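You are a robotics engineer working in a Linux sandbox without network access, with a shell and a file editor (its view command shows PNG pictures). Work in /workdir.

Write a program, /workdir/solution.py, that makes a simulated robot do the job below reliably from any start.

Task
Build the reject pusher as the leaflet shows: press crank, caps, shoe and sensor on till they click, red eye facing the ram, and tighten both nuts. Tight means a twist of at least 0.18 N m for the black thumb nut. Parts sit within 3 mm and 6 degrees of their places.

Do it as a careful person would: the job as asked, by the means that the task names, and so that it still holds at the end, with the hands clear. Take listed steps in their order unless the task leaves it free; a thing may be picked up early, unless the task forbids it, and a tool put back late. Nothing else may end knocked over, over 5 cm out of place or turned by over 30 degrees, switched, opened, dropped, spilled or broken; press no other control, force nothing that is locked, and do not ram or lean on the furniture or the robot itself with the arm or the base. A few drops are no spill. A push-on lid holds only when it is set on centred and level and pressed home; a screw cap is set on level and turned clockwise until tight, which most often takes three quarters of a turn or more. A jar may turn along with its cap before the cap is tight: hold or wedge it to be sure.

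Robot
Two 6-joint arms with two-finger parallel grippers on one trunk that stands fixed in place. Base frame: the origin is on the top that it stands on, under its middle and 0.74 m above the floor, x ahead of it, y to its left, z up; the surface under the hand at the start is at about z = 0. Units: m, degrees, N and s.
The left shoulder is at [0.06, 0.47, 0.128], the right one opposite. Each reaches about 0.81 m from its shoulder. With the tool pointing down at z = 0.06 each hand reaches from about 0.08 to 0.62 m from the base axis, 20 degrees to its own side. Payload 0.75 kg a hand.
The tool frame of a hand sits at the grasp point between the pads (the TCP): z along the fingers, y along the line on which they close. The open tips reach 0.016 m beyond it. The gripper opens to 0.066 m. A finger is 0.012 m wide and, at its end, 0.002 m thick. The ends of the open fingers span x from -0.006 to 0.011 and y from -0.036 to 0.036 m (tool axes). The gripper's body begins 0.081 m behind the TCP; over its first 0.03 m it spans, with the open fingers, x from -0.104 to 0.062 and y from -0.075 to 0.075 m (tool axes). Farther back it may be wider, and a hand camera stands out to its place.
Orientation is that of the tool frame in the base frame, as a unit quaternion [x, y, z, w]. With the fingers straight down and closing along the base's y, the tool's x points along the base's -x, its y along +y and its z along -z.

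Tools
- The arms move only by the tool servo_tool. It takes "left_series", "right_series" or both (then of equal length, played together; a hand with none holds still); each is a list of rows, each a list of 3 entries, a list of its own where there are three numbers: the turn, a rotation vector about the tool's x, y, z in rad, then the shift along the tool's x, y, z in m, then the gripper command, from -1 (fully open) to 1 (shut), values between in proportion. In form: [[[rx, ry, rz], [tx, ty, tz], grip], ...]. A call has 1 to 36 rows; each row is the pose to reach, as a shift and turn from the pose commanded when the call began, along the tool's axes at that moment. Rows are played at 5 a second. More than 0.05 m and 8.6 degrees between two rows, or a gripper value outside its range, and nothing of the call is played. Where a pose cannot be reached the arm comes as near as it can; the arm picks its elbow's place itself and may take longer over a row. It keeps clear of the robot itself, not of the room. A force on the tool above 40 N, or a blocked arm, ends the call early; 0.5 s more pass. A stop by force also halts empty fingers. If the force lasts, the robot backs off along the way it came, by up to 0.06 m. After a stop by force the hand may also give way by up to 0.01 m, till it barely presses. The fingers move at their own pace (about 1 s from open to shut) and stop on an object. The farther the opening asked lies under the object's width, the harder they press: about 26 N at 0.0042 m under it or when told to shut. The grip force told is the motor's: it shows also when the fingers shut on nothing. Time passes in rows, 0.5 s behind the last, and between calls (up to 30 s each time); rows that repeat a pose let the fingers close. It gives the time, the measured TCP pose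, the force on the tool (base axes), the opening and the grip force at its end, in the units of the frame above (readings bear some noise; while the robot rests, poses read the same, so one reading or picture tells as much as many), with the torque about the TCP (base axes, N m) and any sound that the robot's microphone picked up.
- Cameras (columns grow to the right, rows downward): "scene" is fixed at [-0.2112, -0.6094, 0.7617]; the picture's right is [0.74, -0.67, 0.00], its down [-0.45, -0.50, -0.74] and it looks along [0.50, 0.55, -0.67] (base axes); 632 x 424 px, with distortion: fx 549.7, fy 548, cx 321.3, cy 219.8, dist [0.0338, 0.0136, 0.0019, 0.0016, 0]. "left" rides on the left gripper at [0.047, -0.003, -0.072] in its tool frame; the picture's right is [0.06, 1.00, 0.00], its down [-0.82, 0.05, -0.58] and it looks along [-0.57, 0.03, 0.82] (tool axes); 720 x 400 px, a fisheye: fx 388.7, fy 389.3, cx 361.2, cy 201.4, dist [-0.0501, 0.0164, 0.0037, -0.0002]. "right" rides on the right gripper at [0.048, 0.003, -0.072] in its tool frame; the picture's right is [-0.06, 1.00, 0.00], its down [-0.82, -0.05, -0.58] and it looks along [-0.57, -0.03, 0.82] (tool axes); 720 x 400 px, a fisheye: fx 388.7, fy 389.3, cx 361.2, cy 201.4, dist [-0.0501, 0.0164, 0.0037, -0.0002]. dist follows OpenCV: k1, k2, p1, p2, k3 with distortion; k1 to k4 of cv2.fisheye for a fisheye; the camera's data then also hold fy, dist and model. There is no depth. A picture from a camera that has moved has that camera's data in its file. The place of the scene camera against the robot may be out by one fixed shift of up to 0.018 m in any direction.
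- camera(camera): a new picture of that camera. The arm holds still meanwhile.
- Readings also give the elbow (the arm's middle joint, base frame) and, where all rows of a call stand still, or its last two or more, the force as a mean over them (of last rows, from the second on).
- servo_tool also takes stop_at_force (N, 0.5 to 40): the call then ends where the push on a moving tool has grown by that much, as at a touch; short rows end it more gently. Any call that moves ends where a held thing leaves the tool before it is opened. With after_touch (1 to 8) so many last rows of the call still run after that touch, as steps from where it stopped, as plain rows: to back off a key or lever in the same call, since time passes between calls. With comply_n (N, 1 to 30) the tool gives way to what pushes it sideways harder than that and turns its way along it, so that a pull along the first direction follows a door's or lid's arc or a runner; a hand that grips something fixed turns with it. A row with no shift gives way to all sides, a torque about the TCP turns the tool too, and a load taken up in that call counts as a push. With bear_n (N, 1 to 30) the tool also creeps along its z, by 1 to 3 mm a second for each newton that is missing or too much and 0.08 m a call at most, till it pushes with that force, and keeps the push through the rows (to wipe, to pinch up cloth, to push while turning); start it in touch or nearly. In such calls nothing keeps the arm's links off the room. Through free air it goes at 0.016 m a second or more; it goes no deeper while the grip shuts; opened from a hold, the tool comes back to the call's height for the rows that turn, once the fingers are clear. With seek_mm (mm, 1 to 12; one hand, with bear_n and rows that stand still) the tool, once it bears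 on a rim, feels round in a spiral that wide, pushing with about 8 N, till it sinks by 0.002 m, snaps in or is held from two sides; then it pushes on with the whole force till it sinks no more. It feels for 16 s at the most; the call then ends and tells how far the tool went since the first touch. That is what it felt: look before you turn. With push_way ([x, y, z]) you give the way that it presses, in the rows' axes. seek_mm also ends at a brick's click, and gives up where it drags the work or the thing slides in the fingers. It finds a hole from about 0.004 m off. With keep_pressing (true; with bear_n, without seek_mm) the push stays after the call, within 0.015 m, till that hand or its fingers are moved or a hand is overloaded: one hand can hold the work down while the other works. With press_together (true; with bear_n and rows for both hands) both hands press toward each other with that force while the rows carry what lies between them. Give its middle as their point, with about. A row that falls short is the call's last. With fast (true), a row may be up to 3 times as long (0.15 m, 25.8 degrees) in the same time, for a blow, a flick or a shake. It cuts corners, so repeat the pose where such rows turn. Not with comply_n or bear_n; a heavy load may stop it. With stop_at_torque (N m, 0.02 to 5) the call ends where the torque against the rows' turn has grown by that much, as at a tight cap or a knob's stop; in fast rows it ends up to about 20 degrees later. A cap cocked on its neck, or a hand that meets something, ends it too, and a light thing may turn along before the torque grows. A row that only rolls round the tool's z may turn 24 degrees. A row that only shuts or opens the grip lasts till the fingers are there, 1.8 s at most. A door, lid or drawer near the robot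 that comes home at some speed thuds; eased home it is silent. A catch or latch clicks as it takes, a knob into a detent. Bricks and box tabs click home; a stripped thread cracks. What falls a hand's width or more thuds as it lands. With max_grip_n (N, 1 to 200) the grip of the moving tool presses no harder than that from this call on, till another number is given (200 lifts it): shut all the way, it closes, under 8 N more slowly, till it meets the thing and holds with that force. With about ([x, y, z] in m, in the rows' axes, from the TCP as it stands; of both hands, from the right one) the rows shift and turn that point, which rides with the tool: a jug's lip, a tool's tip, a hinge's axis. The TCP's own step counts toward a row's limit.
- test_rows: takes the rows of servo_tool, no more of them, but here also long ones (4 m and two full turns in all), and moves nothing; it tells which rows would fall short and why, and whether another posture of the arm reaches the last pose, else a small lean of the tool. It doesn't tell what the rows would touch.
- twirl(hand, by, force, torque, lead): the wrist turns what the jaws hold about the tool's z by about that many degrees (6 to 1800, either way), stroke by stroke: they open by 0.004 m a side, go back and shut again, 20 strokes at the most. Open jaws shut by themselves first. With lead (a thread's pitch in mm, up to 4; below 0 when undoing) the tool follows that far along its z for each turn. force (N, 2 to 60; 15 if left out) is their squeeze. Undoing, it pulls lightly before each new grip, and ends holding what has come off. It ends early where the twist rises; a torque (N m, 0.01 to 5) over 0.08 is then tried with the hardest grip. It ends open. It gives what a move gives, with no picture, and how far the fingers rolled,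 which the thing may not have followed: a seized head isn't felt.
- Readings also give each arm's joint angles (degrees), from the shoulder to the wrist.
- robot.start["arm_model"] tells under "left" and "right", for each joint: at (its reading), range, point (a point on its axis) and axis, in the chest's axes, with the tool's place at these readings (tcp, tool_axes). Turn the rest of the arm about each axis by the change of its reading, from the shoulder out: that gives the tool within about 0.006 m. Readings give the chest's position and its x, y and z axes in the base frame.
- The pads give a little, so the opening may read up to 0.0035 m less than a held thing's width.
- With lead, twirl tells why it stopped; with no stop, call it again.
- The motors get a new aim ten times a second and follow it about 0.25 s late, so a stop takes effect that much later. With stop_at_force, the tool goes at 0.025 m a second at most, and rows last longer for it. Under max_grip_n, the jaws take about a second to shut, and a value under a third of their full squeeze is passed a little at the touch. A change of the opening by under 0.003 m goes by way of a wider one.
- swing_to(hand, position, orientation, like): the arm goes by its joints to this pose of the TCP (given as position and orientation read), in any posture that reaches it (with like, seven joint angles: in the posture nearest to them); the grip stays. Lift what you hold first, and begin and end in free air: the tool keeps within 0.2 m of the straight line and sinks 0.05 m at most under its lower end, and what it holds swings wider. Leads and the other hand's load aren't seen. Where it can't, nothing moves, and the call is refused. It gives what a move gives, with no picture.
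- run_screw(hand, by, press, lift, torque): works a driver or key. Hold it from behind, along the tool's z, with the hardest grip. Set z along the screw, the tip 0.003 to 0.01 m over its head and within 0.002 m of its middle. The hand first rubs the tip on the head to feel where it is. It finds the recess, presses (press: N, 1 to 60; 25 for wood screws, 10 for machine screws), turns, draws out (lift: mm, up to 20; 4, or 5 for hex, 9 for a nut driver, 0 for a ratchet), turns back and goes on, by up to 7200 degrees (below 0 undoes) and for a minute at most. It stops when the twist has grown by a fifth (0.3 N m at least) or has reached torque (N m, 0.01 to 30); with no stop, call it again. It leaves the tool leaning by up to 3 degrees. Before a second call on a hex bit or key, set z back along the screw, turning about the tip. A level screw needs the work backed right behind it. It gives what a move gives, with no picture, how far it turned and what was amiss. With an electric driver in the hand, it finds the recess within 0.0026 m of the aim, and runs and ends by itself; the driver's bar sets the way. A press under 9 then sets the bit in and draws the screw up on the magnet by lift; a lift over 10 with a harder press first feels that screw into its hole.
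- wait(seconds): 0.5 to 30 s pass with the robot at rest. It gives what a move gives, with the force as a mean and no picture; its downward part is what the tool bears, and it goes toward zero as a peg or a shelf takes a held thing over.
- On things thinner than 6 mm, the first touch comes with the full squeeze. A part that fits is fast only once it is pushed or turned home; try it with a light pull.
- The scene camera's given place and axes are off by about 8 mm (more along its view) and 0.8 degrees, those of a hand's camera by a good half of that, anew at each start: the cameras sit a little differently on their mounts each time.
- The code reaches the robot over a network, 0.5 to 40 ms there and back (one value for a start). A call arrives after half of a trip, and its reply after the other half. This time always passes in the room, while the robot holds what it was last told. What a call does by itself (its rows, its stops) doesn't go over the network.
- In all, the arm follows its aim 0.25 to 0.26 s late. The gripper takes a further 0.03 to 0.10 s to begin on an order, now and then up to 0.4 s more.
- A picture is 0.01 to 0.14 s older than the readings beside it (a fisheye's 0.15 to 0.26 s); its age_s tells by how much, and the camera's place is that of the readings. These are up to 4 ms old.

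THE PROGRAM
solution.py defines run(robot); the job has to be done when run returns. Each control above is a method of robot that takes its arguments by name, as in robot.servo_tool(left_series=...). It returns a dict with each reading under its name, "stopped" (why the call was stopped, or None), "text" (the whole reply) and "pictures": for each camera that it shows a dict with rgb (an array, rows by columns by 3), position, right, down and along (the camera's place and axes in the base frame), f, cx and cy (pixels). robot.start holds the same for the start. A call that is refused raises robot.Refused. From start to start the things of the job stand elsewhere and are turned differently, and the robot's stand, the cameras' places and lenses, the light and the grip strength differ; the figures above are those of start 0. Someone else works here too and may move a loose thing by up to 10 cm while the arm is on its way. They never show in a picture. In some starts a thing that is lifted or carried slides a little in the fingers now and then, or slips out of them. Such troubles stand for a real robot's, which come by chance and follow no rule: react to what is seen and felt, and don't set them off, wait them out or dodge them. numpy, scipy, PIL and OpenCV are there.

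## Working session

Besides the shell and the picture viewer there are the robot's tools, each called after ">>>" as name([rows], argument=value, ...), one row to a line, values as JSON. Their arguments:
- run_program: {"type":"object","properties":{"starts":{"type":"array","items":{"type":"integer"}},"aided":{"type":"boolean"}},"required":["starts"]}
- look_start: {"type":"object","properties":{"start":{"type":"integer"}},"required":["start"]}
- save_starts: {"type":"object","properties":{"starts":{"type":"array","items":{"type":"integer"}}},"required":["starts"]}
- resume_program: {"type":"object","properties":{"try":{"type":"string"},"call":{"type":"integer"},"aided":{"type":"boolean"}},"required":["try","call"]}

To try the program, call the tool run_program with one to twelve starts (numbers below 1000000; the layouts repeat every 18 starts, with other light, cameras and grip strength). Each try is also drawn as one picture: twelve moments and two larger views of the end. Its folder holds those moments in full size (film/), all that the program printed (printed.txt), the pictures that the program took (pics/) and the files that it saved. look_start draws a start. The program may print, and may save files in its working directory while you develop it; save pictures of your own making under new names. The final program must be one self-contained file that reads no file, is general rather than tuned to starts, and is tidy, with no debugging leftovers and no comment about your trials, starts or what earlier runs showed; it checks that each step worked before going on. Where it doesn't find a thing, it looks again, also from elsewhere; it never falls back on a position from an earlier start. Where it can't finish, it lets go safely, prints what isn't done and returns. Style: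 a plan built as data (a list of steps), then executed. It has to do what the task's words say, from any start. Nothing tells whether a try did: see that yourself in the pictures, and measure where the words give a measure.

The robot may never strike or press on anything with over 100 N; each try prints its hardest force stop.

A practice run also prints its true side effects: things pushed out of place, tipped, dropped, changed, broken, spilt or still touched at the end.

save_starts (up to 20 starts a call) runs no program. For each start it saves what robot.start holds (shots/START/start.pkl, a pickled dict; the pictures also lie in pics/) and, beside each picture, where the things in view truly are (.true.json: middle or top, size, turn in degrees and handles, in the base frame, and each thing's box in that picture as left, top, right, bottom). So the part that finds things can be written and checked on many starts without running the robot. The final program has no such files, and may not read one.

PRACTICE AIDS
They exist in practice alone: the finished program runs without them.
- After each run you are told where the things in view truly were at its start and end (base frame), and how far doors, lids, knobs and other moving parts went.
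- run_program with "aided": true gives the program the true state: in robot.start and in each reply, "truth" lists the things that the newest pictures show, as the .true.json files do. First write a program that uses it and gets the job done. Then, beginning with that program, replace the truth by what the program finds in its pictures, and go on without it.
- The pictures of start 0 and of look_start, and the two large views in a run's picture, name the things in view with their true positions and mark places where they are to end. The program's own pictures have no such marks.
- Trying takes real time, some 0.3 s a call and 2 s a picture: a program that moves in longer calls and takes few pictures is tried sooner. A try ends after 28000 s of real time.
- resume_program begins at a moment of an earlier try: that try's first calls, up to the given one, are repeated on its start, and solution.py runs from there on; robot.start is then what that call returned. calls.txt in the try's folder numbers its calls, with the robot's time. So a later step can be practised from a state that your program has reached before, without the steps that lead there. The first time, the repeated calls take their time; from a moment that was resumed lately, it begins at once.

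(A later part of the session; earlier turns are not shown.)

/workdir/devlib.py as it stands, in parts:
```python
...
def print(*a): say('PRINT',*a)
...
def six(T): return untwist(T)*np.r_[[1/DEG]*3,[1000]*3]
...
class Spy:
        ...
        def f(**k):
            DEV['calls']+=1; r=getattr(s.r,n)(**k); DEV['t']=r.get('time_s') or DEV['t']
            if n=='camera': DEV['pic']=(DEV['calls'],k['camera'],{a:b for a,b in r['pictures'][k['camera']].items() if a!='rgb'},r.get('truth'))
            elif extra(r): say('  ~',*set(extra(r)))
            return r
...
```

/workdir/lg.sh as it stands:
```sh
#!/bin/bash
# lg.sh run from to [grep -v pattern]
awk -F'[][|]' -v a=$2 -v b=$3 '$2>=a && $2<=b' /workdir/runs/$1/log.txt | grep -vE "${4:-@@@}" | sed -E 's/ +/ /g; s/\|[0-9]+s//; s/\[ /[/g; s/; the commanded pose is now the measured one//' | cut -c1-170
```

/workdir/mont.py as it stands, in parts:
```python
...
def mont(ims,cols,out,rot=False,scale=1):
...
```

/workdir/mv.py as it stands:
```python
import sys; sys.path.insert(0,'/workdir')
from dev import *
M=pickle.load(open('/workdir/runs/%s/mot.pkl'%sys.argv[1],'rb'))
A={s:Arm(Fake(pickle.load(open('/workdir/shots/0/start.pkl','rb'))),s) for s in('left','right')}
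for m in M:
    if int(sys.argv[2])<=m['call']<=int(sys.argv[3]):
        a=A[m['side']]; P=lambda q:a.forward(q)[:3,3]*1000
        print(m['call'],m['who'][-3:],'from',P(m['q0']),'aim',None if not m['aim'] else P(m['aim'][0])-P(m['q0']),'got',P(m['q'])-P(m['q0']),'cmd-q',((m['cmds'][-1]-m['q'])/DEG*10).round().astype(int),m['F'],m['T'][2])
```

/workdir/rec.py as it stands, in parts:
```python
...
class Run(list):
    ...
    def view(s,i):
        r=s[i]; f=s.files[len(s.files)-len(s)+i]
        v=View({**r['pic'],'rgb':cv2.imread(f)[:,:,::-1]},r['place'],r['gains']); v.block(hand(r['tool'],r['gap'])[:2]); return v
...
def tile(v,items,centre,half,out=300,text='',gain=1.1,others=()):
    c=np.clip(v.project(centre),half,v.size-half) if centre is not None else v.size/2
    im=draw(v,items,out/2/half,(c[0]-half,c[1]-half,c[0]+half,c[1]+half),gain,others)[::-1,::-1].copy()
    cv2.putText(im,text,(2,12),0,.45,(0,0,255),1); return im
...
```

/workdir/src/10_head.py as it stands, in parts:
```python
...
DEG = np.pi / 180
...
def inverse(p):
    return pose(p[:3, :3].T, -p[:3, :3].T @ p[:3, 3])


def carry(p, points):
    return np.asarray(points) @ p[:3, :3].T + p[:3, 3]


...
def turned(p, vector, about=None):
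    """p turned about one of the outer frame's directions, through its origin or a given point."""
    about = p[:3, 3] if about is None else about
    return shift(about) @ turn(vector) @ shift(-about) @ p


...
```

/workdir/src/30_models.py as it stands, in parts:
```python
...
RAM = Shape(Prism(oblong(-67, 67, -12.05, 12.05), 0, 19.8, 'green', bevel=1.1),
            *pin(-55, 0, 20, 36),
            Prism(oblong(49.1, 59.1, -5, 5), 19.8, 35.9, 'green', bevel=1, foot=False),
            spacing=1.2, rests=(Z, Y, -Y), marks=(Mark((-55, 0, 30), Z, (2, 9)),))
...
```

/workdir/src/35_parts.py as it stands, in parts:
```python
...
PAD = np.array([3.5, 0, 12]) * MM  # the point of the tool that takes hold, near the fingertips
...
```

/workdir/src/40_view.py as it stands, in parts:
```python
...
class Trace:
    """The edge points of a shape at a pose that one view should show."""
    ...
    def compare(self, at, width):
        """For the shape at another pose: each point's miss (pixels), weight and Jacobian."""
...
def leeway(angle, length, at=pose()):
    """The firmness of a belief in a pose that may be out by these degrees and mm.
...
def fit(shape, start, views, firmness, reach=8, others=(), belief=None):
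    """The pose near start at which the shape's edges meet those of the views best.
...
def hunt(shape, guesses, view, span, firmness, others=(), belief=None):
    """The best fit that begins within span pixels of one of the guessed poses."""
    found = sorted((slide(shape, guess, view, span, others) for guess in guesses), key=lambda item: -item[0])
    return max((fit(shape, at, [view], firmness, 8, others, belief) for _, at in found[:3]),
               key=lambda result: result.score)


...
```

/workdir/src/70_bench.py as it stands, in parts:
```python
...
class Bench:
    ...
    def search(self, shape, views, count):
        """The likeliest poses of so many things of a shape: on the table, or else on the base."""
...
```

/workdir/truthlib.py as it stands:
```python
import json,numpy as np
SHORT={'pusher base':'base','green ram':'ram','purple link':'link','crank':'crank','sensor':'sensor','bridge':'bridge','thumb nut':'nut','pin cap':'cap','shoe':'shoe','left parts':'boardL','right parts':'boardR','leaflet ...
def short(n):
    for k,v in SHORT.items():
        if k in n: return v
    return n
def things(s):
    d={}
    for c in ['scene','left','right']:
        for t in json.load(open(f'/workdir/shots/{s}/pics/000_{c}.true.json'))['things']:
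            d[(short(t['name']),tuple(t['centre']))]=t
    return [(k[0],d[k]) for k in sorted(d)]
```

View /workdir/runs/022_start4/film.png

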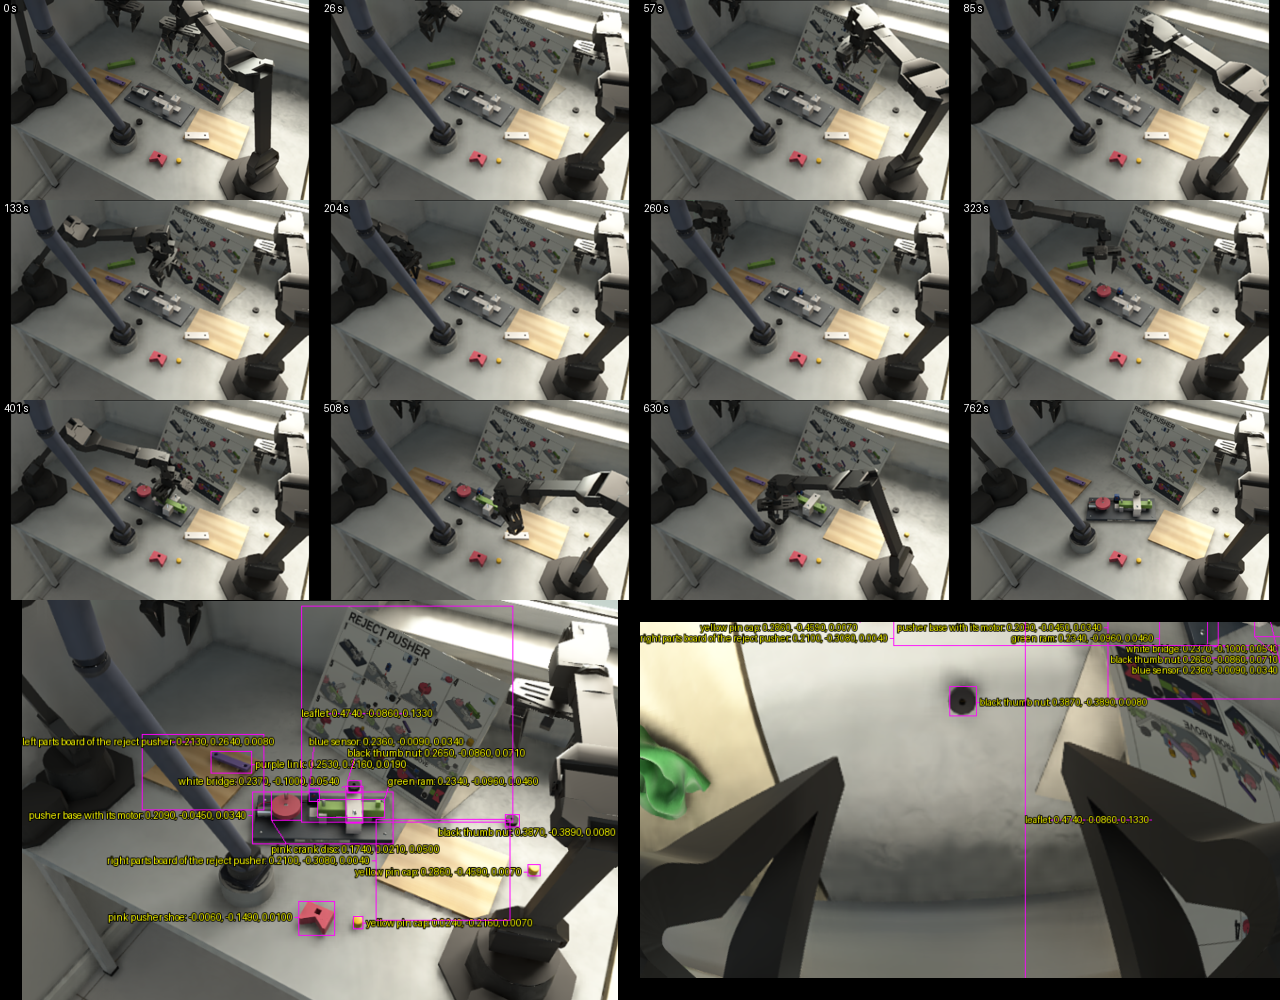

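```bash
cd /workdir && for r in 022_start0 022_start4; do grep -E "STEP|lowered|held|pick|identify|SEAT" runs/$r/log.txt | sed -E 's/ +/ /g; s/\|[0-9]+s//; s/cpu.*//; s/ q \[.*//; s/F \[.*//; s/marks.*foot/foot/' | awk '/lowered/{printf " L%s", $NF; next} {printf "\n%s", $0}' | cut -c1-150; done; echo; ./lg.sh 022_start0 630 640
```

```text
[0|p-1] STEP survey 
[71|p31] STEP sensor 
[77|p34] identify SENSOR 0.81 foot 2.3 3
[77|p34] pick left w14 open34 lean0 cost0.0
[86|p37] held [-0. 0.5 0. -1.1 0.1 -0.2] gap 0.013 26.2 L2.9]
[105|p41] SEAT sensor score 0.66 n286 [-0.3 0.1 -0.4 0.1 -0.2 0.9] clicked True
[105|p41] STEP crank 
[112|p44] identify CRANK 0.90 foot -0.3 3
[112|p44] pick left w60 open66 lean0 cost0.0
[120|p47] held [-0.2 0.2 0.1 -0.2 -0. -0.4] gap 0.059 26.2 L2.8]
[138|p51] SEAT crank score 0.71 n464 [ 0. -0.2 -1. -0.3 -0.1 0.7] clicked True
[138|p51] STEP ram 
[144|p54] identify RAM 0.80 foot -1.0 3
[144|p54] pick right w24 open44 lean0 cost0.0
[155|p57] held [ 0. 2.8 0.3 -2.6 -0.3 -0.7] gap 0.0231 26.0 L2.3]
[186|p63] SEAT ram score 0.69 n757 [-0.5 -0.1 0.1 3.9 0.3 0.5] clicked False
[197|p66] identify RAM 0.78 foot 28.1 3
[197|p66] pick left w24 open44 lean0 cost0.0
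[207|p69] held [-0.5 0.4 0.3 -0.5 -0.2 0. ] gap 0.0231 26.0 L3.5]
[234|p74] SEAT ram score 0.72 n834 [-1. 0. 0.1 1.5 0.3 0.4] clicked False
[245|p77] identify RAM 0.79 foot 28.7 3
[245|p77] pick right w24 open44 lean0 cost0.0
[254|p80] held [ 0.1 -0.3 -0.3 -0.4 -0.2 -0. ] gap 0.0231 25.6 L1.5]
[279|p85] SEAT ram score 0.68 n773 [-0.8 -0. 0.2 1.3 0.4 0.8] clicked False
[279|p85] STEP bridge 
[285|p88] identify BRIDGE 1.05 foot 0.2 3
[285|p88] pick right w30 open50 lean0 cost0.0
[294|p91] held [ 0. -0.2 0.1 0.1 -0.3 -0.1] gap 0.0289 26.1 L1.8]
[317|p95] SEAT bridge score 0.66 n681 [0.2 0.5 0.2 0.2 0.3 0.8] clicked False
[317|p95] STEP first nut 
[323|p98] identify NUT 0.86 foot -0.2 3
[323|p98] pick right w26 open46 lean0 cost0.0
[332|p101] held [ 0. -0.3 0.1 1.1 -0. -0.9] gap 0.025 25.8 L8.9] L9.1] L9.1] L8.8] L] L8.6]
[599|p123] SEAT first nut score 0.77 n312 [-0. 0.3 -1.7 -0.3 0.2 0.2] clicked False
[599|p123] STEP second nut 
[606|p126] identify NUT 0.83 foot -0.4 3
[606|p126] pick right w26 open46 lean0 cost0.0
[615|p129] held [-0. 0. -0. -0.2 -0.2 -0.5] gap 0.0237 25.7 L7.8]
[904|p173] SEAT second nut score 0.73 n312 [ 0.7 0.3 1.5 -0.5 -0.5 -0.2] clicked False
[904|p173] STEP link 
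[912|p176] identify LINK 0.79 foot 16.1 3
[912|p176] pick left w18 open38 lean0 cost0.8
[921|p179] held [-0. 0. 0.3 -0.4 -0. -0. ] gap 0.0169 25.9 L15.9] L17.5] L15.7] L18.1] L] L17.7] L17.6] L17.3] L17.7] L17.6] L4.8]
[1066|p198] identify LINK 0.71 foot 2.0 3
[1066|p198] pick left w18 open38 lean0 cost0.8
[1075|p201] held [-0. -0.3 -0.2 -0. 0. -1. ] gap 0.0169 26.1 L18.2] L18.6] L18.5] L17.7] L14.5] L16.7] L19.3] L19.7] L19.5] L] L6.6]
[1194|p217] identify LINK 0.71 foot 2.3 3
[1194|p217] pick left w18 open38 lean15 cost0.0
[1203|p220] held [ 0. -0.3 -0.2 -0.4 0. -0.3] gap 0.0169 25.9 L18.3] L17.7] L17.5] L7.5]
[1265|p230] SEAT link score 0.67 n666 [-1.8 0.3 -0.4 -0.7 -0.8 0.7] clicked False
[1265|p230] STEP crank cap 
[1273|p233] identify CAP 0.66 foot -1.0 3
[1273|p233] pick right w18 open38 lean15 cost0.0
[1282|p236] held [-0. 0.2 -0. -0.3 -0.2 -0.7] gap 0.0169 26.2 L1.9]
[1308|p240] SEAT crank cap score 0.68 n187 [-0.1 1.3 -0.1 0.4 0.3 0.1] clicked True
[1308|p240] STEP ram cap 
[1315|p243] identify CAP 0.69 foot 6.4 3
[1315|p243] pick right w18 open38 lean0 cost0.0
[1325|p246] held [ 0.1 0.1 -0. -0.6 -0. -0.5] gap 0.0166 26.2 L2.5] L2.8]
[1364|p251] identify CAP 0.73 foot -0.7 3
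[1364|p251] pick right w18 open38 lean0 cost0.0
[1373|p254] held [ 0. 1.7 -0. -0.5 -0.1 -0.5] gap 0.0169 26.5 L9.4] L9.3] L1.5]
[1415|p260] SEAT ram cap score 0.59 n186 [-1.3 1.3 -0. 0.6 -0.1 0.3] clicked True
[1415|p260] STEP shoe 
[1421|p263] identify SHOE 0.76 foot -0.6 3
[1421|p263] pick right w52 open66 lean0 cost0.0
[1430|p266] held [ 0. -0.1 0. -0.2 -0. -0.9] gap 0.0515 25.7 L2.2]
[1454|p270] SEAT shoe score 0.82 n671 [ 0.1 0.1 0.2 -0.5 0.4 0.2] clicked True

[0|p-1] STEP survey 
[71|p31] STEP sensor 
[78|p34] identify SENSOR 0.85 foot 6.7 3
[78|p34] pick left w14 open34 lean0 cost0.0
[88|p37] held [-0.3 1. -0.1 -0.3 -0. -1.2] gap 0.0128 32.7 L6.1]
[112|p41] SEAT sensor score 0.74 n280 [-0.3 0.2 -0.1 -0. -0.1 0.4] clicked True
[112|p41] STEP crank 
[120|p44] identify CRANK 0.83 foot -0.9 3
[120|p44] pick left w60 open66 lean0 cost0.0
[130|p47] held [ 0.2 -0.2 0. -0.2 0.1 -0.5] gap 0.0568 33.2 L]
[150|p51] SEAT crank score 0.75 n463 [ 0.1 -0.1 -0.6 -0.2 0.3 0.7] clicked True
[150|p51] STEP ram 
[156|p54] identify RAM 0.70 foot -0.3 3
[156|p54] pick left w24 open44 lean0 cost0.0
[168|p57] held [ 0. -0.4 -0.1 0.7 0.2 -1. ] gap 0.0229 32.6 L8.7]
[224|p64] SEAT ram score 0.60 n802 [ 0.1 2.5 180. 2.6 0.3 0.2] clicked False
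[235|p67] identify RAM 0.79 foot 28.4 3
[235|p67] pick right w24 open44 lean0 cost0.0
[245|p70] held [ 0.1 -0.2 0.3 0.9 0.2 1.7] gap 0.0232 33.1 L2.4]
[273|p75] SEAT ram score 0.71 n753 [-1. -0. 0.6 0.4 0.2 0.9] clicked False
[273|p75] STEP bridge 
[280|p78] identify BRIDGE 0.87 foot 7.4 3
[280|p78] pick right w30 open50 lean0 cost0.0
[290|p81] held [ 0. 0.1 0. 1. -0.2 -0.3] gap 0.0287 33.4 L2.7]
[313|p86] SEAT bridge score 0.64 n669 [0.7 0.3 0.2 0.2 0.6 0.8] clicked False
[313|p86] STEP first nut 
[321|p89] identify NUT 0.79 foot 0.8 3
[321|p89] pick right w26 open46 lean0 cost0.0
[334|p92] held [ 0. -0.1 -0. 0.2 0.2 -0.9] gap 0.0238 33.4 L12.6] L9.8] L9.3] L9.2] L8.8]
[408|p102] ~ stopped in row 4 (right hand): the held thing left the tool; the commanded pose is now the measured one
[408|p102] PRINT first nut: stopped in row 4 (right hand): the held thing left the tool; the commanded pose is now the measured one

[634|p132] push 3 z 77.2 [2.7, 6.5, 12.3]
[635|p132] roll 320 to 161 [229.8 -32.8 76. ] [3.4, 6.8, 10.8] 0.05 0.0234
[638|p133] refit BASE 0.04 n221 [0. -0.1 -0. -0.6 -0.6 -0.5]
[638|p133] PRINT second nut: the base is not where it was seen
[638|p133] free_hands
```

```bash
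cd /workdir && cat held.py rel.py; ./lg.sh 022_start0 150 190
```

```text
# in-hand pose by sight against the truth (both as changes since the pick)
from rec import *
from truthlib import short
for d in sorted(sum([glob.glob('runs/'+p) for p in sys.argv[1].split(',')],[])):
    R=pickle.load(open(d+'/log.pkl','rb')); ref=None
    for i,r in enumerate(R):
        if r['tag'] in('pick_up','put_on','set_down') and r['fits'] and r['truth']:
            n,at,sc,start=r['fits'][0][:4]; sh=globals()[n]; P=carry(at,sh.points); mid=(P.min(0)+P.max(0))/2
            T=[t for t in r['truth'] if short(t['name'])==n.lower()]
            if not T: continue
            t=min(T,key=lambda t:norm(t['centre']-mid)); e=(mid-t['centre'])*1000; jump=six(inverse(start)@at)
            if r['tag']=='pick_up' and R[i-1]['tag']=='inspect': ref=e
            if norm(jump[3:])>1.8 or norm(jump[:2])>2: print(d[5:],i,r['tag'],n,f'{sc:.2f} jump',jump.round(1),'err',(e-ref).round(1),'tilt',round(between(at[:3,2],Z)/DEG),t['tilt'])
# true places of mounted parts in the base's frame, from aided logs
from rec import *
from truthlib import short
for d in sorted(glob.glob('runs/'+sys.argv[1])):
    R=pickle.load(open(d+'/log.pkl','rb')); last={}; print(d)
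    for i,r in enumerate(R):
        T=r['truth'] or []; T=T['things'] if isinstance(T,dict) else T
        b=[t for t in T if short(t['name'])=='base']
        if not b: continue
        B=shift([*b[0]['centre'][:2],0])@turn(Z*b[0]['yaw']*DEG)
        for t in T:
            n=short(t['name'])
            if n in sys.argv[2:]:
                p=carry(inverse(B),t['centre'])*1000
                if abs(p[1])<50 and p[2]>25 and p[2]<70 and (n not in last or norm(p-last[n])>1.5): last[n]=p; print('  ',i,r['tag'],n,p.round(1),round(wrap((t['yaw']-b[0]['yaw'])*DEG)/DEG,1),t['tilt'])
[150|p56] refit RAM 0.67 n167 [-0. -0. 0.3 -0.4 0.2 -0. ]
[155|p57] refit RAM 0.57 n141 [0. -2.8 -0.3 -1.8 0.1 2.5]
[155|p57] held [0. 2.8 0.3 -2.6 -0.3 -0.7] gap 0.0231 26.0
[157|p58] refit RAM 0.49 n142 [0.1 0.1 0.1 -0.1 0.1 0. ]
[157|p58] refit BASE 0.68 n286 [-0.2 -0.1 -0.2 0. -0.3 -0.6]
[160|p59] refit RAM 0.50 n142 [0. 0.4 -0. -0.2 0.1 -0.6]
[160|p59] refit BASE 0.72 n325 [-0. 0. 0. 0. -0.1 0.4]
[163|p59] lower from [0. -0.6 23.9]
[172|p59] lowered; left [0.5 0.4 2.3] F [-3.8, -11.9, 3.6]
[174|p60] refit RAM 0.50 n143 [-0. -0.3 0. -0.6 -0.7 -0.7]
[174|p60] refit BASE 0.71 n338 [0.1 -0. 0. -0.1 0.1 0.3]
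[178|p61] refit RAM 0.50 n144 [-0.1 0. 0. -0.2 0. -0.1]
[178|p61] refit BASE 0.72 n346 [-0. -0.1 0. 0. -0.1 0.1]
[186|p63] refit BASE 0.72 n717 [0.1 -0.3 0.1 0.3 0.4 -0.7]
[186|p63] refit BASE 0.65 n796 [-0.1 0.2 -0.2 -0.3 -0. -0. ]
[186|p63] SEAT ram score 0.69 n757 [-0.5 -0.1 0.1 3.9 0.3 0.5] clicked False
[186|p63] PRINT ram: it does not sit right
[186|p63] free_hands
```

```bash
cd /workdir && python held.py '022*'; python rel.py '022*' ram link crank; python rec.py 022_start0 '[55,56,57,58,60,63,69,72]' 200 4 320
```

```text
022_start0 57 pick_up RAM 0.57 jump [ 0.  -2.8 -0.3 -1.8  0.1  2.5] err [ 0.9 -2.6  2.1] tilt 3 0
022_start0 101 pick_up NUT 0.80 jump [ 0.2  0.2 -0.1  0.7 -0.6  1.7] err [-0.5 -0.3  1.7] tilt 0 0
022_start0 182 put_on LINK 0.79 jump [-0.1  3.8  0.2 -0.4 -0.   0.8] err [-0.4  0.  -0.2] tilt 3 5
022_start0 186 put_on LINK 0.71 jump [ 0.   4.2 -0.1  0.1 -0.  -0. ] err [-0.2 -0.9 -0.5] tilt 4 5
022_start0 192 put_on LINK 0.64 jump [ 0.  -2.2 -0.   2.1  0.1 -1.4] err [-0.3  0.6 -2. ] tilt 2 4
022_start0 209 put_on LINK 0.72 jump [ 0.1  6.1  0.2  0.1 -0.   0.5] err [-0.7 -0.4 -0.1] tilt 6 7
022_start0 210 put_on LINK 0.69 jump [ 0.   2.9 -0.3 -0.1  0.   0.1] err [-0.4 -0.  -0.7] tilt 2 3
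022_start0 256 put_on CAP 0.64 jump [ 0.8  3.3 -0.  -0.2  0.1  0. ] err [0.  0.8 1.3] tilt 4 1
022_start4 90 pick_up NUT 0.58 jump [-0.   0.   0.   0.4  3.  -0. ] err [0. 0. 0.] tilt 0 0
runs/022_start0
   49 put_on crank [-75.1  -0.4  66. ] 0.0 0
   50 confirm crank [-75.1  -0.4  50. ] 0.0 0
   60 lay_in ram [62.  -0.2 48. ] 1.0 1
   62 confirm ram [61.  -0.1 46. ] 0.0 0
   69 pick_up ram [61.1  0.9 68. ] 1.0 0
   71 put_on ram [58. -0. 69.] 0.0 0
   72 lay_in ram [59.  -0.1 46. ] 0.0 0
   80 pick_up ram [59.  -0.1 69. ] 0.0 0
   83 lay_in ram [59.  -0.1 48. ] 0.0 0
   84 confirm ram [59.  -0.1 46. ] 0.0 0
   118 screw_down ram [57.  0. 46.] 0.0 0
   133 screw_down ram [55.3  0.5 46. ] 1.0 1
   229 confirm ram [57.3  1.1 46. ] 1.0 0
   229 confirm link [-36.1   8.   52. ] -13.0 0
   249 inspect ram [59.  -0.3 46. ] 0.0 0
   269 confirm ram [57.3  1.1 46. ] 0.0 0
runs/022_start4
   47 pick_up crank [-454.7   -5.7   38. ] -13.0 0
   49 put_on crank [-75.2  -0.2  67. ] 0.0 0
   50 confirm crank [-75.2  -0.2  50. ] 0.0 0
   59 put_on ram [58.1  1.1 66. ] 0.0 4
   60 lay_in ram [59.1  1.1 46. ] 1.0 0
   63 confirm ram [61.1  1.3 46. ] 0.0 0
   70 pick_up ram [59.1  1.1 68. ] 0.0 0
   73 lay_in ram [58.1  1.1 47. ] 1.0 1
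   98 put_on ram [57.1 -0.  46. ] 0.0 0
```

View /workdir/v/a.png

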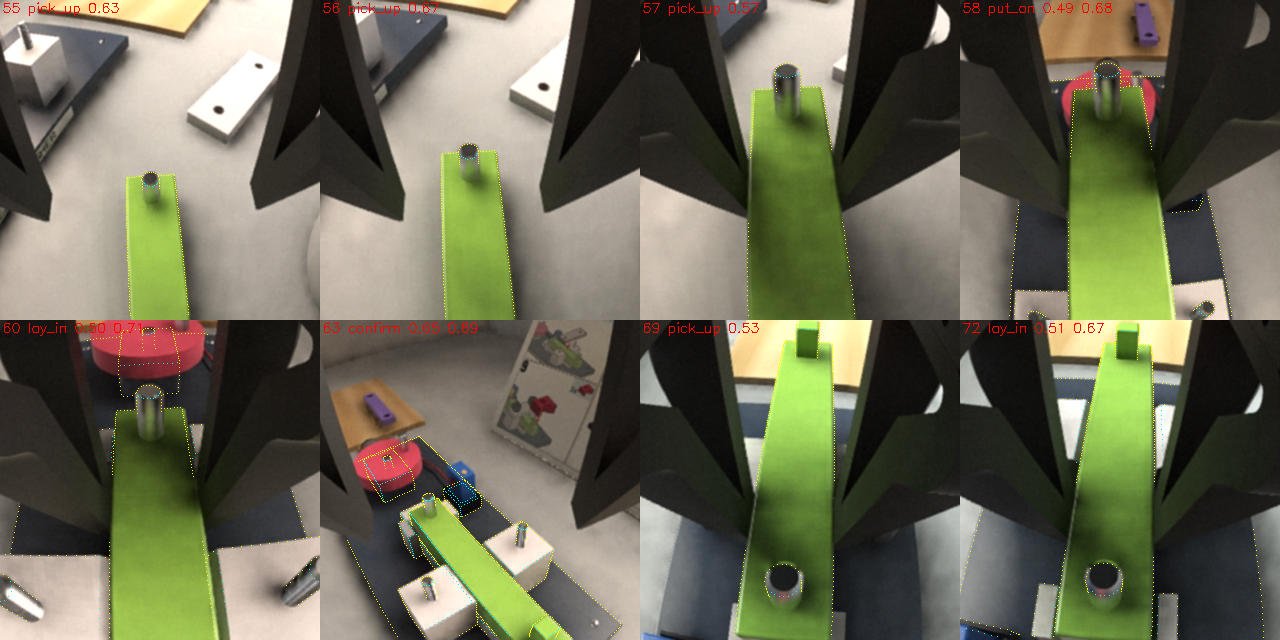

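```bash
cd /workdir && cat > /tmp/t.py <<'E'
import sys; sys.path.insert(0,'/workdir')
from rec import *
R=Run('022_start0'); i=57; v=R.view(i); n,at,sc,start,o=R[i]['fits'][0]
near=fit(RAM,start,[v],leeway(.25,.5),8); print(near.score,six(inverse(start)@near.at))
ims=[tile(v,[(RAM,a)],carry(start,[-.03,0,.02]),160,640,gain=1.3) for a in (near.at,at)]
mont(ims,2,'/workdir/v/a.png')
for a in (near.at,at):
    t=Trace(RAM,a,v).search(6); m,w,_=t.compare(a,3)
    for k in range(0,len(m),6): print((t.points[k]*1000).round(),t.outline[k],round(m[k],1),round(w[k],2),end=' | ')
    print()
E
python /tmp/t.py
```

```text
0.4504011997002107 [ 0.06  0.02 -0.29 -0.74 -0.08  0.9 ]
[-67.  11.  20.] True -0.3 0.92 | [-67.  -5.  20.] True 0.4 0.92 | [-66. -12.  19.] True -0.9 0.76 | [-59. -12.  19.] True -1.2 0.69 | [-52. -12.  19.] True 1.6 0.48 | [-45. -12.  19.] True 1.1 0.69 | [-17. -12.  19.] True 0.9 0.83 | [-10. -12.  19.] True 0.3 0.95 | [ -3. -12.  19.] True 0.3 0.94 | [  4. -12.  19.] True -0.0 0.95 | [ 4. 12. 19.] True 3.2 0.18 | [-3. 12. 19.] True 1.3 0.51 | [-10.  12.  19.] True 2.7 0.24 | [-38.  12.  19.] True -1.3 0.68 | [-45.  12.  19.] True 0.5 0.93 | [-52.  12.  19.] True 0.4 0.95 | [-59.  12.  19.] True 0.2 0.98 | [-66.  12.  19.] True -0.6 0.91 | [-54.   3.  36.] False -3.2 0.13 | [-55.   4.  34.] True 0.7 0.21 | [-58.   1.  36.] True 1.2 0.18 | [-56.  -3.  36.] True 0.9 0.21 | [-55.  -4.  34.] True 1.9 0.13 | [-52.  -1.  36.] False -2.7 0.09 | 
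[-67.  11.  20.] True -0.4 0.91 | [-67.  -4.  20.] True -6.5 0.0 | [-67. -11.  20.] True -0.1 0.95 | [-60. -12.  19.] True 0.4 0.89 | [-53. -12.  19.] True -0.4 0.93 | [-46. -12.  19.] True -1.2 0.71 | [-39. -12.  19.] True -1.2 0.71 | [-11. -12.  19.] True 1.0 0.81 | [ -4. -12.  19.] True 0.7 0.88 | [  3. -12.  19.] True 0.2 0.93 | [10. 12. 19.] True 0.9 0.71 | [ 3. 12. 19.] True 0.3 0.73 | [-4. 12. 19.] True 0.7 0.69 | [-11.  12.  19.] True -0.4 0.75 | [-41.  12.  19.] True -0.0 0.99 | [-48.  12.  19.] True -0.2 0.98 | [-56.  12.  19.] True 0.1 0.98 | [-63.  12.  19.] True 0.1 0.98 | [-52.   1.  36.] False 1.0 0.53 | [-55.   4.  30.] True 0.4 0.23 | [-56.   3.  36.] True -2.6 0.08 | [-58.  -1.  36.] True -0.5 0.24 | [-55.  -4.  30.] True 3.7 0.04 | [-54.  -3.  36.] False 0.3 0.67 | 
```

View /workdir/v/a.png

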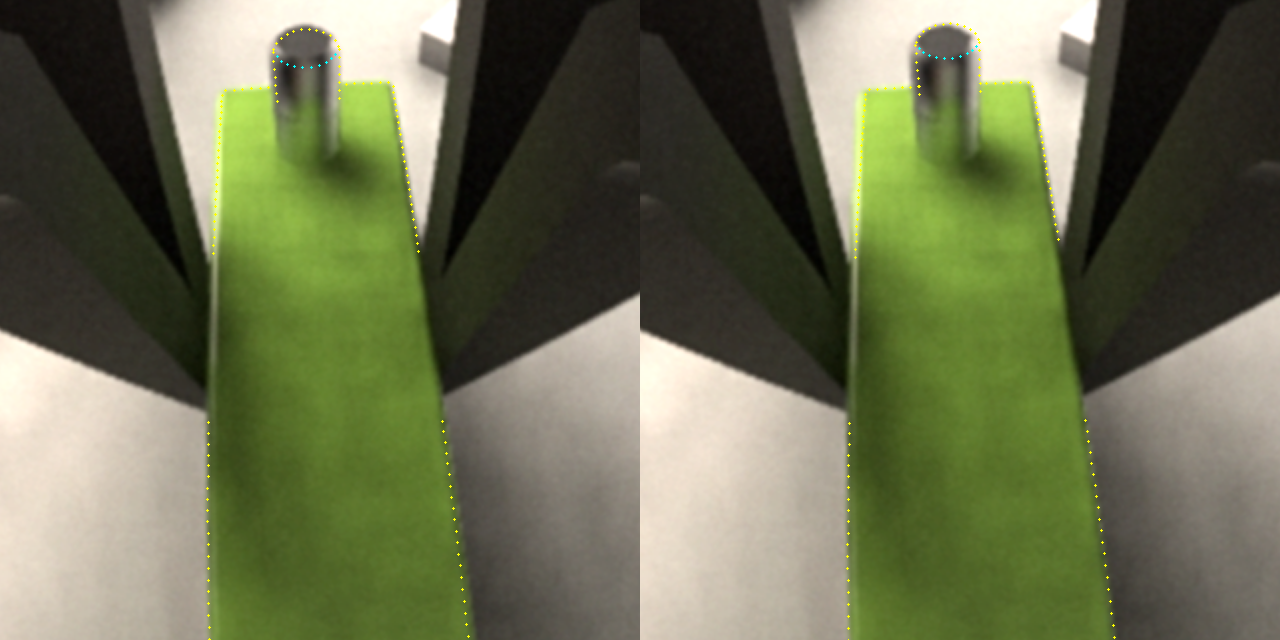

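```bash
cd /workdir && ./lg.sh 022_start0 1315 1364 "refit BASE"; python mv.py 022_start0 1333 1346; ./lg.sh 022_start4 170 224 "refit BASE"; python mv.py 022_start4 180 218 | cut -c1-150
```

```text
[1315|p243] identify CAP 0.69 marks 0.50 tilt 3 yaw -52 [179.4 -311.4 13.2] foot 6.4 3
[1315|p243] pick right w18 open38 lean0 cost0.0 q [50.4 -12.5 146.6 3.3 47.9 -5.1] -> seat [72. 46.9 45.5 0.1 87.6 0.8]
[1317|p244] refit CAP 0.58 n90 [0. 0. -0.1 -0.4 0.9 0. ]
[1320|p245] refit CAP 0.58 n90 [0. -0. 0. -0.1 -0.1 0. ]
[1325|p246] refit CAP 0.47 n51 [0. -0. -0. -0.1 0.8 0.6]
[1325|p246] held [0.1 0.1 -0. -0.6 -0. -0.5] gap 0.0166 26.2
[1327|p247] refit CAP 0.40 n52 [0. -0. -0. 0.2 -0.1 0.1]
[1332|p248] refit CAP 0.34 n51 [0. -0. -0. -0. -0. 0.1]
[1336|p248] lower from [0.3 -0.6 12. ]
[1340|p248] lowered; left [0.4 1.1 2.5] F [-6.1, -18.8, -0.5]
[1341|p248] ~ heard: snap
[1341|p248] push 12 z 74.5 [-0.8, -5.5, 13.7]
[1342|p248] ~ right hand out of reach, approached as far as the arm can: row 1 (row 1: the arm can't take that pose from this posture; short by 0.0 m and 3.0 degree
[1342|p248] PRINT ram cap: the right arm fell short
[1342|p248] free_hands
[1344|p248] ~ heard: pop
[1350|p248] lower from [1.1 1.2 10.3]
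[1355|p248] lowered; left [1.4 -0.1 2.8] F [1.1, 1.2, 16.4]
[1364|p251] identify CAP 0.73 marks 0.50 tilt 0 yaw 23 [386.6 -425.4 5.7] foot -0.7 3
[1364|p251] pick right w18 open38 lean0 cost0.0 q [7.8 9.2 121.8 0. 49. 0.1] -> seat [71.9 47.2 45.1 0.4 87.8 0.8]
1333 ['glide', 'follow', 'safe'] from [231.6  64.7  87.5] aim [ 0.35  0.51 -2.83] got [-0.5 -0.4 -8.2] cmd-q [ -1 -22 -11   1   7   0] [9.9, 31.0, 3.0] -0.07
1334 ['glide', 'follow', 'safe'] from [231.1  64.3  79.3] aim [0.85 0.91 5.37] got [0.6 1.2 2.9] cmd-q [ -1  -2 -14  -1   9   1] [2.9, 8.2, 4.3] -0.01
1335 ['glide', 'follow', 'safe'] from [231.7  65.5  82.2] aim [ 0.25 -0.29  2.47] got [-0.4 -0.8  1.3] cmd-q [-1 -4 -9  1  2 -3] [-8.4, -28.2, -4.5] -0.05
1336 ['glide', 'follow', 'safe'] from [231.3  64.7  83.5] aim [0.65 0.51 1.17] got [ 0.9 -0.1  1.7] cmd-q [  0 -28   0  -1  -2  -3] [8.5, 25.1, 1.6] -0.01
1337 ['glide', 'follow', 'safe'] from [232.2  64.6  85.2] aim [-0.34  0.61 -3.  ] got [-1.4 -0.1 -5.4] cmd-q [ 2 -3 -6  1  2  2] [-4.2, -13.9, -1.5] 0.0
1338 ['glide', 'follow', 'safe'] from [230.8  64.5  79.8] aim [ 1.06  0.71 -2.99] got [ 0.5 -0.2 -3.9] cmd-q [-1 -5  1 -1 -5  2] [-0.4, 1.8, 4.5] -0.01
1339 ['glide', 'follow', 'safe'] from [231.3  64.3  75.9] aim [ 0.55  0.91 -2.73] got [ 0.2  0.4 -0.1] cmd-q [ -2 -26  -1   3  -3   0] [7.6, 23.8, 1.6] 0.02
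1340 ['glide', 'follow', 'safe'] from [231.5  64.7  75.8] aim [ 0.35  0.51 -2.63] got [ 0.7  1.6 -0.1] cmd-q [-1 -3 -4  2 -3 -2] [-6.1, -18.8, -0.5] -0.02
1341 ['press_on', 'push', 'safe'] from [232.2  66.3  75.7] aim None got [-0.5 -0.4 -1.7] cmd-q [ 0 12  4  0  1 -1] [-0.8, -5.5, 13.7] -0.03
1343 ['free_hands', 'set_fingers', 'safe'] from [231.9  65.8  74.1] aim None got [ 0.1 -0.1 -0.1] cmd-q [ 0  0 -1  0  0  0] [2.2, 7.8, 1.5] 0.0
1344 ['glide', 'follow', 'safe'] from [232.   65.7  74. ] aim [ 0.    0.01 30.  ] got [-1.9 -4.5  9.7] cmd-q [   1   26 -102   -2   77    1] [-5.1, -16.3, -4.7] 0.0
1345 ['park', 'follow', 'safe'] from [230.1  61.2  83.7] aim [ 112.73 -450.57  166.28] got [ 108.5 -460.   142.2] cmd-q [ 24   2 -65 -14  58  24] [12.4, 3.3, 4.1] 0.02
[170|p58] refit RAM 0.23 n249 [0.1 0.6 0. 0.4 -0.1 1.1]
[175|p59] refit RAM 0.20 n247 [0.1 0.3 -0.1 0. -0.1 0.4]
[181|p59] lower from [0.4 0.7 23.6]
[187|p59] lowered; left [0.5 -0.9 8.7] F [-0.7, 2.5, 5.3]
[196|p60] refit RAM 0.41 n247 [-0.6 0.2 0. -0.6 -0.5 -0.1]
[205|p60] UNSETTLED [-0.1 -0.1 -0.1 -1.1 0.2 -1.7]
[206|p61] refit RAM 0.44 n246 [-0.3 0.2 0.1 -0.8 -0.1 0. ]
[215|p61] UNSETTLED [0.1 0.1 -0. -1.2 -0.3 -1.7]
[216|p62] refit RAM 0.41 n246 [-0.2 0.4 -0.1 -0.3 -0. 0.1]
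[224|p64] SEAT ram score 0.60 n802 [0.1 2.5 180. 2.6 0.3 0.2] clicked False
[224|p64] PRINT ram: it does not sit right
[224|p64] free_hands
180 ['glide', 'follow', 'safe'] from [227.6 -49.2  70.6] aim [-0.55 -1.51  1.62] got [-1.  -0.8  0.8] cmd-q [ -2  -4 -10  -1   3  -4] [-0.9, 3.0, 2.6]
181 ['glide', 'follow', 'safe'] from [226.6 -50.   71.4] aim [ 0.45 -0.71  0.82] got [ 0.7 -0.1 -0.1] cmd-q [  0  -5 -12   0   5   0] [-1.2, 3.9, 1.9]
182 ['glide', 'follow', 'safe'] from [227.3 -50.1  71.3] aim [-0.37 -0.76 -2.96] got [-0.3  0.3 -4.8] cmd-q [-1 -5 -3 -2 -2  3] [-3.0, 10.5, 0.6] -0.0
183 ['glide', 'follow', 'safe'] from [227.  -49.8  66.5] aim [-0.04 -1.07 -2.97] got [-0.3 -0.2 -3.4] cmd-q [ 0 -4 -3 -2 -1  3] [-2.0, 5.2, 2.7] -0.03
184 ['glide', 'follow', 'safe'] from [226.7 -50.   63.1] aim [ 0.29 -0.88 -2.98] got [ 0.7 -0.9 -3.3] cmd-q [ 0 -5 -1  0 -1 -1] [0.9, -3.6, 4.1] -0.04
185 ['glide', 'follow', 'safe'] from [227.4 -50.9  59.8] aim [-0.38  0.01 -3.03] got [-0.6 -0.3 -2.6] cmd-q [-2 -5  0  1 -3 -1] [-5.0, 17.1, 0.7] 0.01
186 ['glide', 'follow', 'safe'] from [226.8 -51.2  57.2] aim [ 0.24  0.3  -3.  ] got [ 0.7 -0.5 -0.8] cmd-q [ 0 -3  0  0 -1 -1] [-4.3, 8.4, 3.6] 0.0
187 ['glide', 'follow', 'safe'] from [227.5 -51.7  56.4] aim [-0.46  0.8  -3.  ] got [-0.  -0.1  0. ] cmd-q [-2 -4  3 -1 -4 -3] [-0.7, 2.5, 5.3] -0.03
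188 ['glide', 'follow', 'safe'] from [227.5 -51.8  56.4] aim [-0.42  0.91 -5.68] got [-0.3  0.3 -3.4] cmd-q [-2 -3  0  1 -2 -3] [2.4, -7.0, 7.7] -0.04
189 ['glide', 'follow', 'safe'] from [227.2 -51.5  53. ] aim [-0.12  0.61 -2.28] got [ 0.  -0.  -0.2] cmd-q [-1 -2 -1  1  0 -3] [1.9, -6.1, 7.2] -0.01
190 ['glide', 'follow', 'safe'] from [227.2 -51.5  52.8] aim [-0.12  0.61 -2.08] got [ 0.1  0.1 -0.1] cmd-q [ 0 -1 -4 -1  4 -3] [-1.9, 4.7, 4.1] -0.02
191 ['glide', 'follow', 'safe'] from [227.3 -51.4  52.7] aim [-0.22  0.51 -1.98] got [-0.  -0.1  0.1] cmd-q [-1 -2 -5  0  2 -4] [-6.6, 19.6, -0.3] 0.0
192 ['glide', 'follow', 'safe'] from [227.3 -51.5  52.8] aim [-0.22  0.61 -2.08] got [ 0.  -0.2 -0.3] cmd-q [-2 -2  1  1 -2 -4] [5.8, -14.9, 12.8] -0.
193 ['glide', 'follow', 'safe'] from [227.3 -51.7  52.5] aim [-0.22  0.81 -1.78] got [ 0. -0.  0.] cmd-q [-1 -1  0  1  0 -4] [4.6, -14.2, 12.3] -0.06
194 ['glide', 'follow', 'safe'] from [227.3 -51.7  52.5] aim [-0.22  0.81 -1.78] got [-0.  0.  0.] cmd-q [ 0  0 -2 -1  5 -4] [5.8, -15.4, 13.2] -0.1
195 ['glide', 'follow', 'safe'] from [227.3 -51.7  52.5] aim [-0.22  0.81 -1.78] got [-0.1  0.1  0.1] cmd-q [ 1 -1 -7 -1  2 -3] [-4.4, 13.0, 3.3] -0.0
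197 ['glide', 'follow', 'safe'] from [227.2 -51.6  52.6] aim [ 0.08  0.26 -1.9 ] got [0.1 0.  0.3] cmd-q [ -3 -29   3   3  -5  -3] [4.1, -12.7, -3.3] 
198 ['glide', 'follow', 'safe'] from [227.3 -51.6  52.9] aim [-0.02  0.26 -2.2 ] got [-0.1 -0.2 -0.3] cmd-q [-2 -4  3  2 -4 -3] [-4.8, 13.1, 2.2] -0.0
199 ['glide', 'follow', 'safe'] from [227.2 -51.8  52.6] aim [ 0.08  0.46 -1.9 ] got [ 0.1 -0.1 -0.1] cmd-q [-1 -4  4  2 -5  1] [-3.8, 8.3, 5.9] -0.04
200 ['glide', 'follow', 'safe'] from [227.3 -51.9  52.5] aim [-0.02  0.56 -1.8 ] got [ 0.2 -0.2  0. ] cmd-q [ -2 -19   6   2  -6   0] [3.4, -11.2, 3.4
201 ['glide', 'follow', 'safe'] from [227.5 -52.1  52.5] aim [-0.22  0.76 -1.8 ] got [-0.1 -0.2  0.1] cmd-q [ -1 -29   6  -1  -5  -2] [7.0, -20.2, 0.5
202 ['glide', 'follow', 'safe'] from [227.4 -52.3  52.6] aim [-0.12  0.96 -1.9 ] got [-0.  0.  0.] cmd-q [  1 -16   6  -2  -5   0] [0.2, -3.3, 0.6] -0
203 ['glide', 'follow', 'safe'] from [227.4 -52.3  52.6] aim [-0.12  0.96 -1.9 ] got [ 0.  -0.1 -0.3] cmd-q [ 1 -2  8 -1 -6 -1] [1.8, -3.2, 12.0] -0.1
204 ['glide', 'follow', 'safe'] from [227.4 -52.4  52.3] aim [-0.12  1.06 -1.6 ] got [0.  0.2 0.4] cmd-q [  1 -27   4   1  -3  -2] [5.2, -15.8, 0.1] -
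205 ['glide', 'follow', 'safe'] from [227.4 -52.2  52.7] aim [-0.12  0.86 -2.  ] got [ 0.  -0.2 -0.3] cmd-q [ 1 -3  5 -2 -1  2] [-3.3, 9.3, 7.1] 0.02
207 ['glide', 'follow', 'safe'] from [227.4 -52.4  52.4] aim [ 0.12  0.29 -1.89] got [-0.4 -0.8  0.1] cmd-q [ -1 -29   9   1  -7   1] [7.3, -17.7, 2.5
208 ['glide', 'follow', 'safe'] from [227.  -53.2  52.5] aim [ 0.52  1.09 -1.99] got [-0.1  0.2  0.2] cmd-q [  2 -24   5  -1  -3   0] [7.4, -21.7, 3.0
209 ['glide', 'follow', 'safe'] from [226.9 -53.   52.7] aim [ 0.62  0.89 -2.19] got [ 0.1  0.1 -0.3] cmd-q [ 2 -1 -6 -2  1  0] [-6.2, 15.0, 3.0] -0.0
210 ['glide', 'follow', 'safe'] from [227.  -52.9  52.4] aim [ 0.52  0.79 -1.89] got [ 0.1 -0.1 -0.3] cmd-q [ 2  0  4 -2 -2  3] [2.3, -11.4, 13.4] -0.
211 ['glide', 'follow', 'safe'] from [227.1 -53.   52.1] aim [ 0.42  0.89 -1.59] got [-0.  -0.1  0.1] cmd-q [ 3 -1 -5 -2  1  4] [-8.5, 20.1, 2.2] 0.03
212 ['glide', 'follow', 'safe'] from [227.1 -53.1  52.2] aim [ 0.42  0.99 -1.69] got [ 0.   0.1 -0.1] cmd-q [2 3 1 0 2 3] [-0.1, -3.6, 11.6] 0.02
213 ['glide', 'follow', 'safe'] from [227.1 -53.   52.1] aim [ 0.42  0.89 -1.59] got [0.1 0.2 0.1] cmd-q [ 1  2 -8  4  4  1] [-8.2, 19.2, 2.0] 0.03
214 ['glide', 'follow', 'safe'] from [227.2 -52.8  52.2] aim [ 0.32  0.69 -1.69] got [ 0.  -0.2 -0. ] cmd-q [-2  2 -8  4  4 -3] [-6.1, 19.3, 2.2] 0.08
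215 ['glide', 'follow', 'safe'] from [227.2 -53.   52.2] aim [ 0.32  0.89 -1.69] got [-0.1 -0.3  0. ] cmd-q [-1 -2  1  3 -4 -1] [-6.9, 20.5, 1.4] 0.01
217 ['let_go', 'set_fingers', 'safe'] from [227.1 -53.3  52.2] aim None got [ 0.2  0.5 -2.6] cmd-q [-1 -5  0  3 -3 -2] [-1.7, 3.1, 4.1] -0.01
218 ['glide', 'follow', 'safe'] from [227.3 -52.8  49.6] aim [-0.49  0.64 35.79] got [-0.1 -0.  38.1] cmd-q [  0 -29  -1  -1  -2   1] [-0.5, 2.4, -7.7
```

```bash
cd /workdir && cat > /tmp/t.py <<'E'
import sys; sys.path.insert(0,'/workdir')
from rec import *
from truthlib import short
R=Run('022_start4'); ims=[]
for i in (57,58,59,60):
    v=R.view(i); n,at,sc,start,o=R[i]['fits'][0]
    t=[t for t in R[i]['truth'] if short(t['name'])=='ram'][0]; P=carry(at,RAM.points); print(i,sc,t['tilt'],((P.min(0)+P.max(0))/2-t['centre'])*1000)
    held=inverse(R[i]['tool'])@start; slid=leeway([0.5, 2.5, 0.5], [1.2, 0.5, 1.2], held)
    for ang in (-6,-3,0,3,6):
        g=R[i]['tool']@turned(held,Y*ang*DEG,PAD); f=hunt(RAM,[g],v,24,slid,(),g); print('   ',ang,round(f.score,2),six(inverse(start)@f.at))
    ims.append(tile(v,[(RAM,at)],carry(start,[-.03,0,.02]),200,400,gain=1.3))
mont(ims,4,'/workdir/v/a.png')
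E
python /tmp/t.py
```

```text
57 0.6070044135871241 0 [-0.31  2.91  0.04]
    -6 0.51 [ 0.21 -0.87  0.1  -1.14  0.27  0.46]
    -3 0.63 [ 0.23 -0.61  0.08 -0.93  0.28 -0.17]
    0 0.6 [ 0.04 -0.47  0.08 -0.47  0.23 -0.43]
    3 0.54 [-0.   -0.27  0.05  0.89  0.22 -0.91]
    6 0.48 [-0.45  0.46 -0.09  3.21 -0.07 -1.52]
58 0.22801849481777686 5 [0.26 3.77 4.28]
    -6 0.53 [-0.05  5.33 -0.14 -0.44 -0.25 -2.22]
    -3 0.46 [ 0.09  4.9  -0.12 -2.2  -0.18 -1.6 ]
    0 0.29 [ 0.12  4.35 -0.08 -4.09 -0.15 -1.02]
    3 0.48 [ 0.09  4.87 -0.12 -2.19 -0.18 -1.69]
    6 0.48 [ 0.73  7.22 -0.01 -3.21  0.27 -3.44]
59 0.20103684988451473 4 [-0.16  3.12  4.12]
    -6 0.33 [ 0.39  3.98 -0.06 -0.41 -0.01 -2.31]
    -3 0.49 [-0.03  4.43 -0.11 -1.98 -0.13 -3.01]
    0 0.26 [ 0.21  3.62 -0.11 -5.02 -0.05 -1.97]
    3 0.5 [-0.08  4.39 -0.12 -1.91 -0.14 -3.13]
    6 0.52 [-0.02  4.59 -0.14 -0.57 -0.13 -3.68]
60 0.4103480928690612 0 [-0.44  3.36  2.65]
    -6 0.25 [-0.41  2.15  0.03 -4.14 -0.35  1.66]
    -3 0.3 [-0.6   2.25  0.02 -3.63 -0.41  1.47]
    0 0.33 [-0.4   2.35  0.04 -3.22 -0.34  1.3 ]
    3 0.44 [-0.26  3.1   0.12 -0.81 -0.29  0.67]
    6 0.48 [-0.38  3.55  0.13  2.02 -0.3  -0.45]
```

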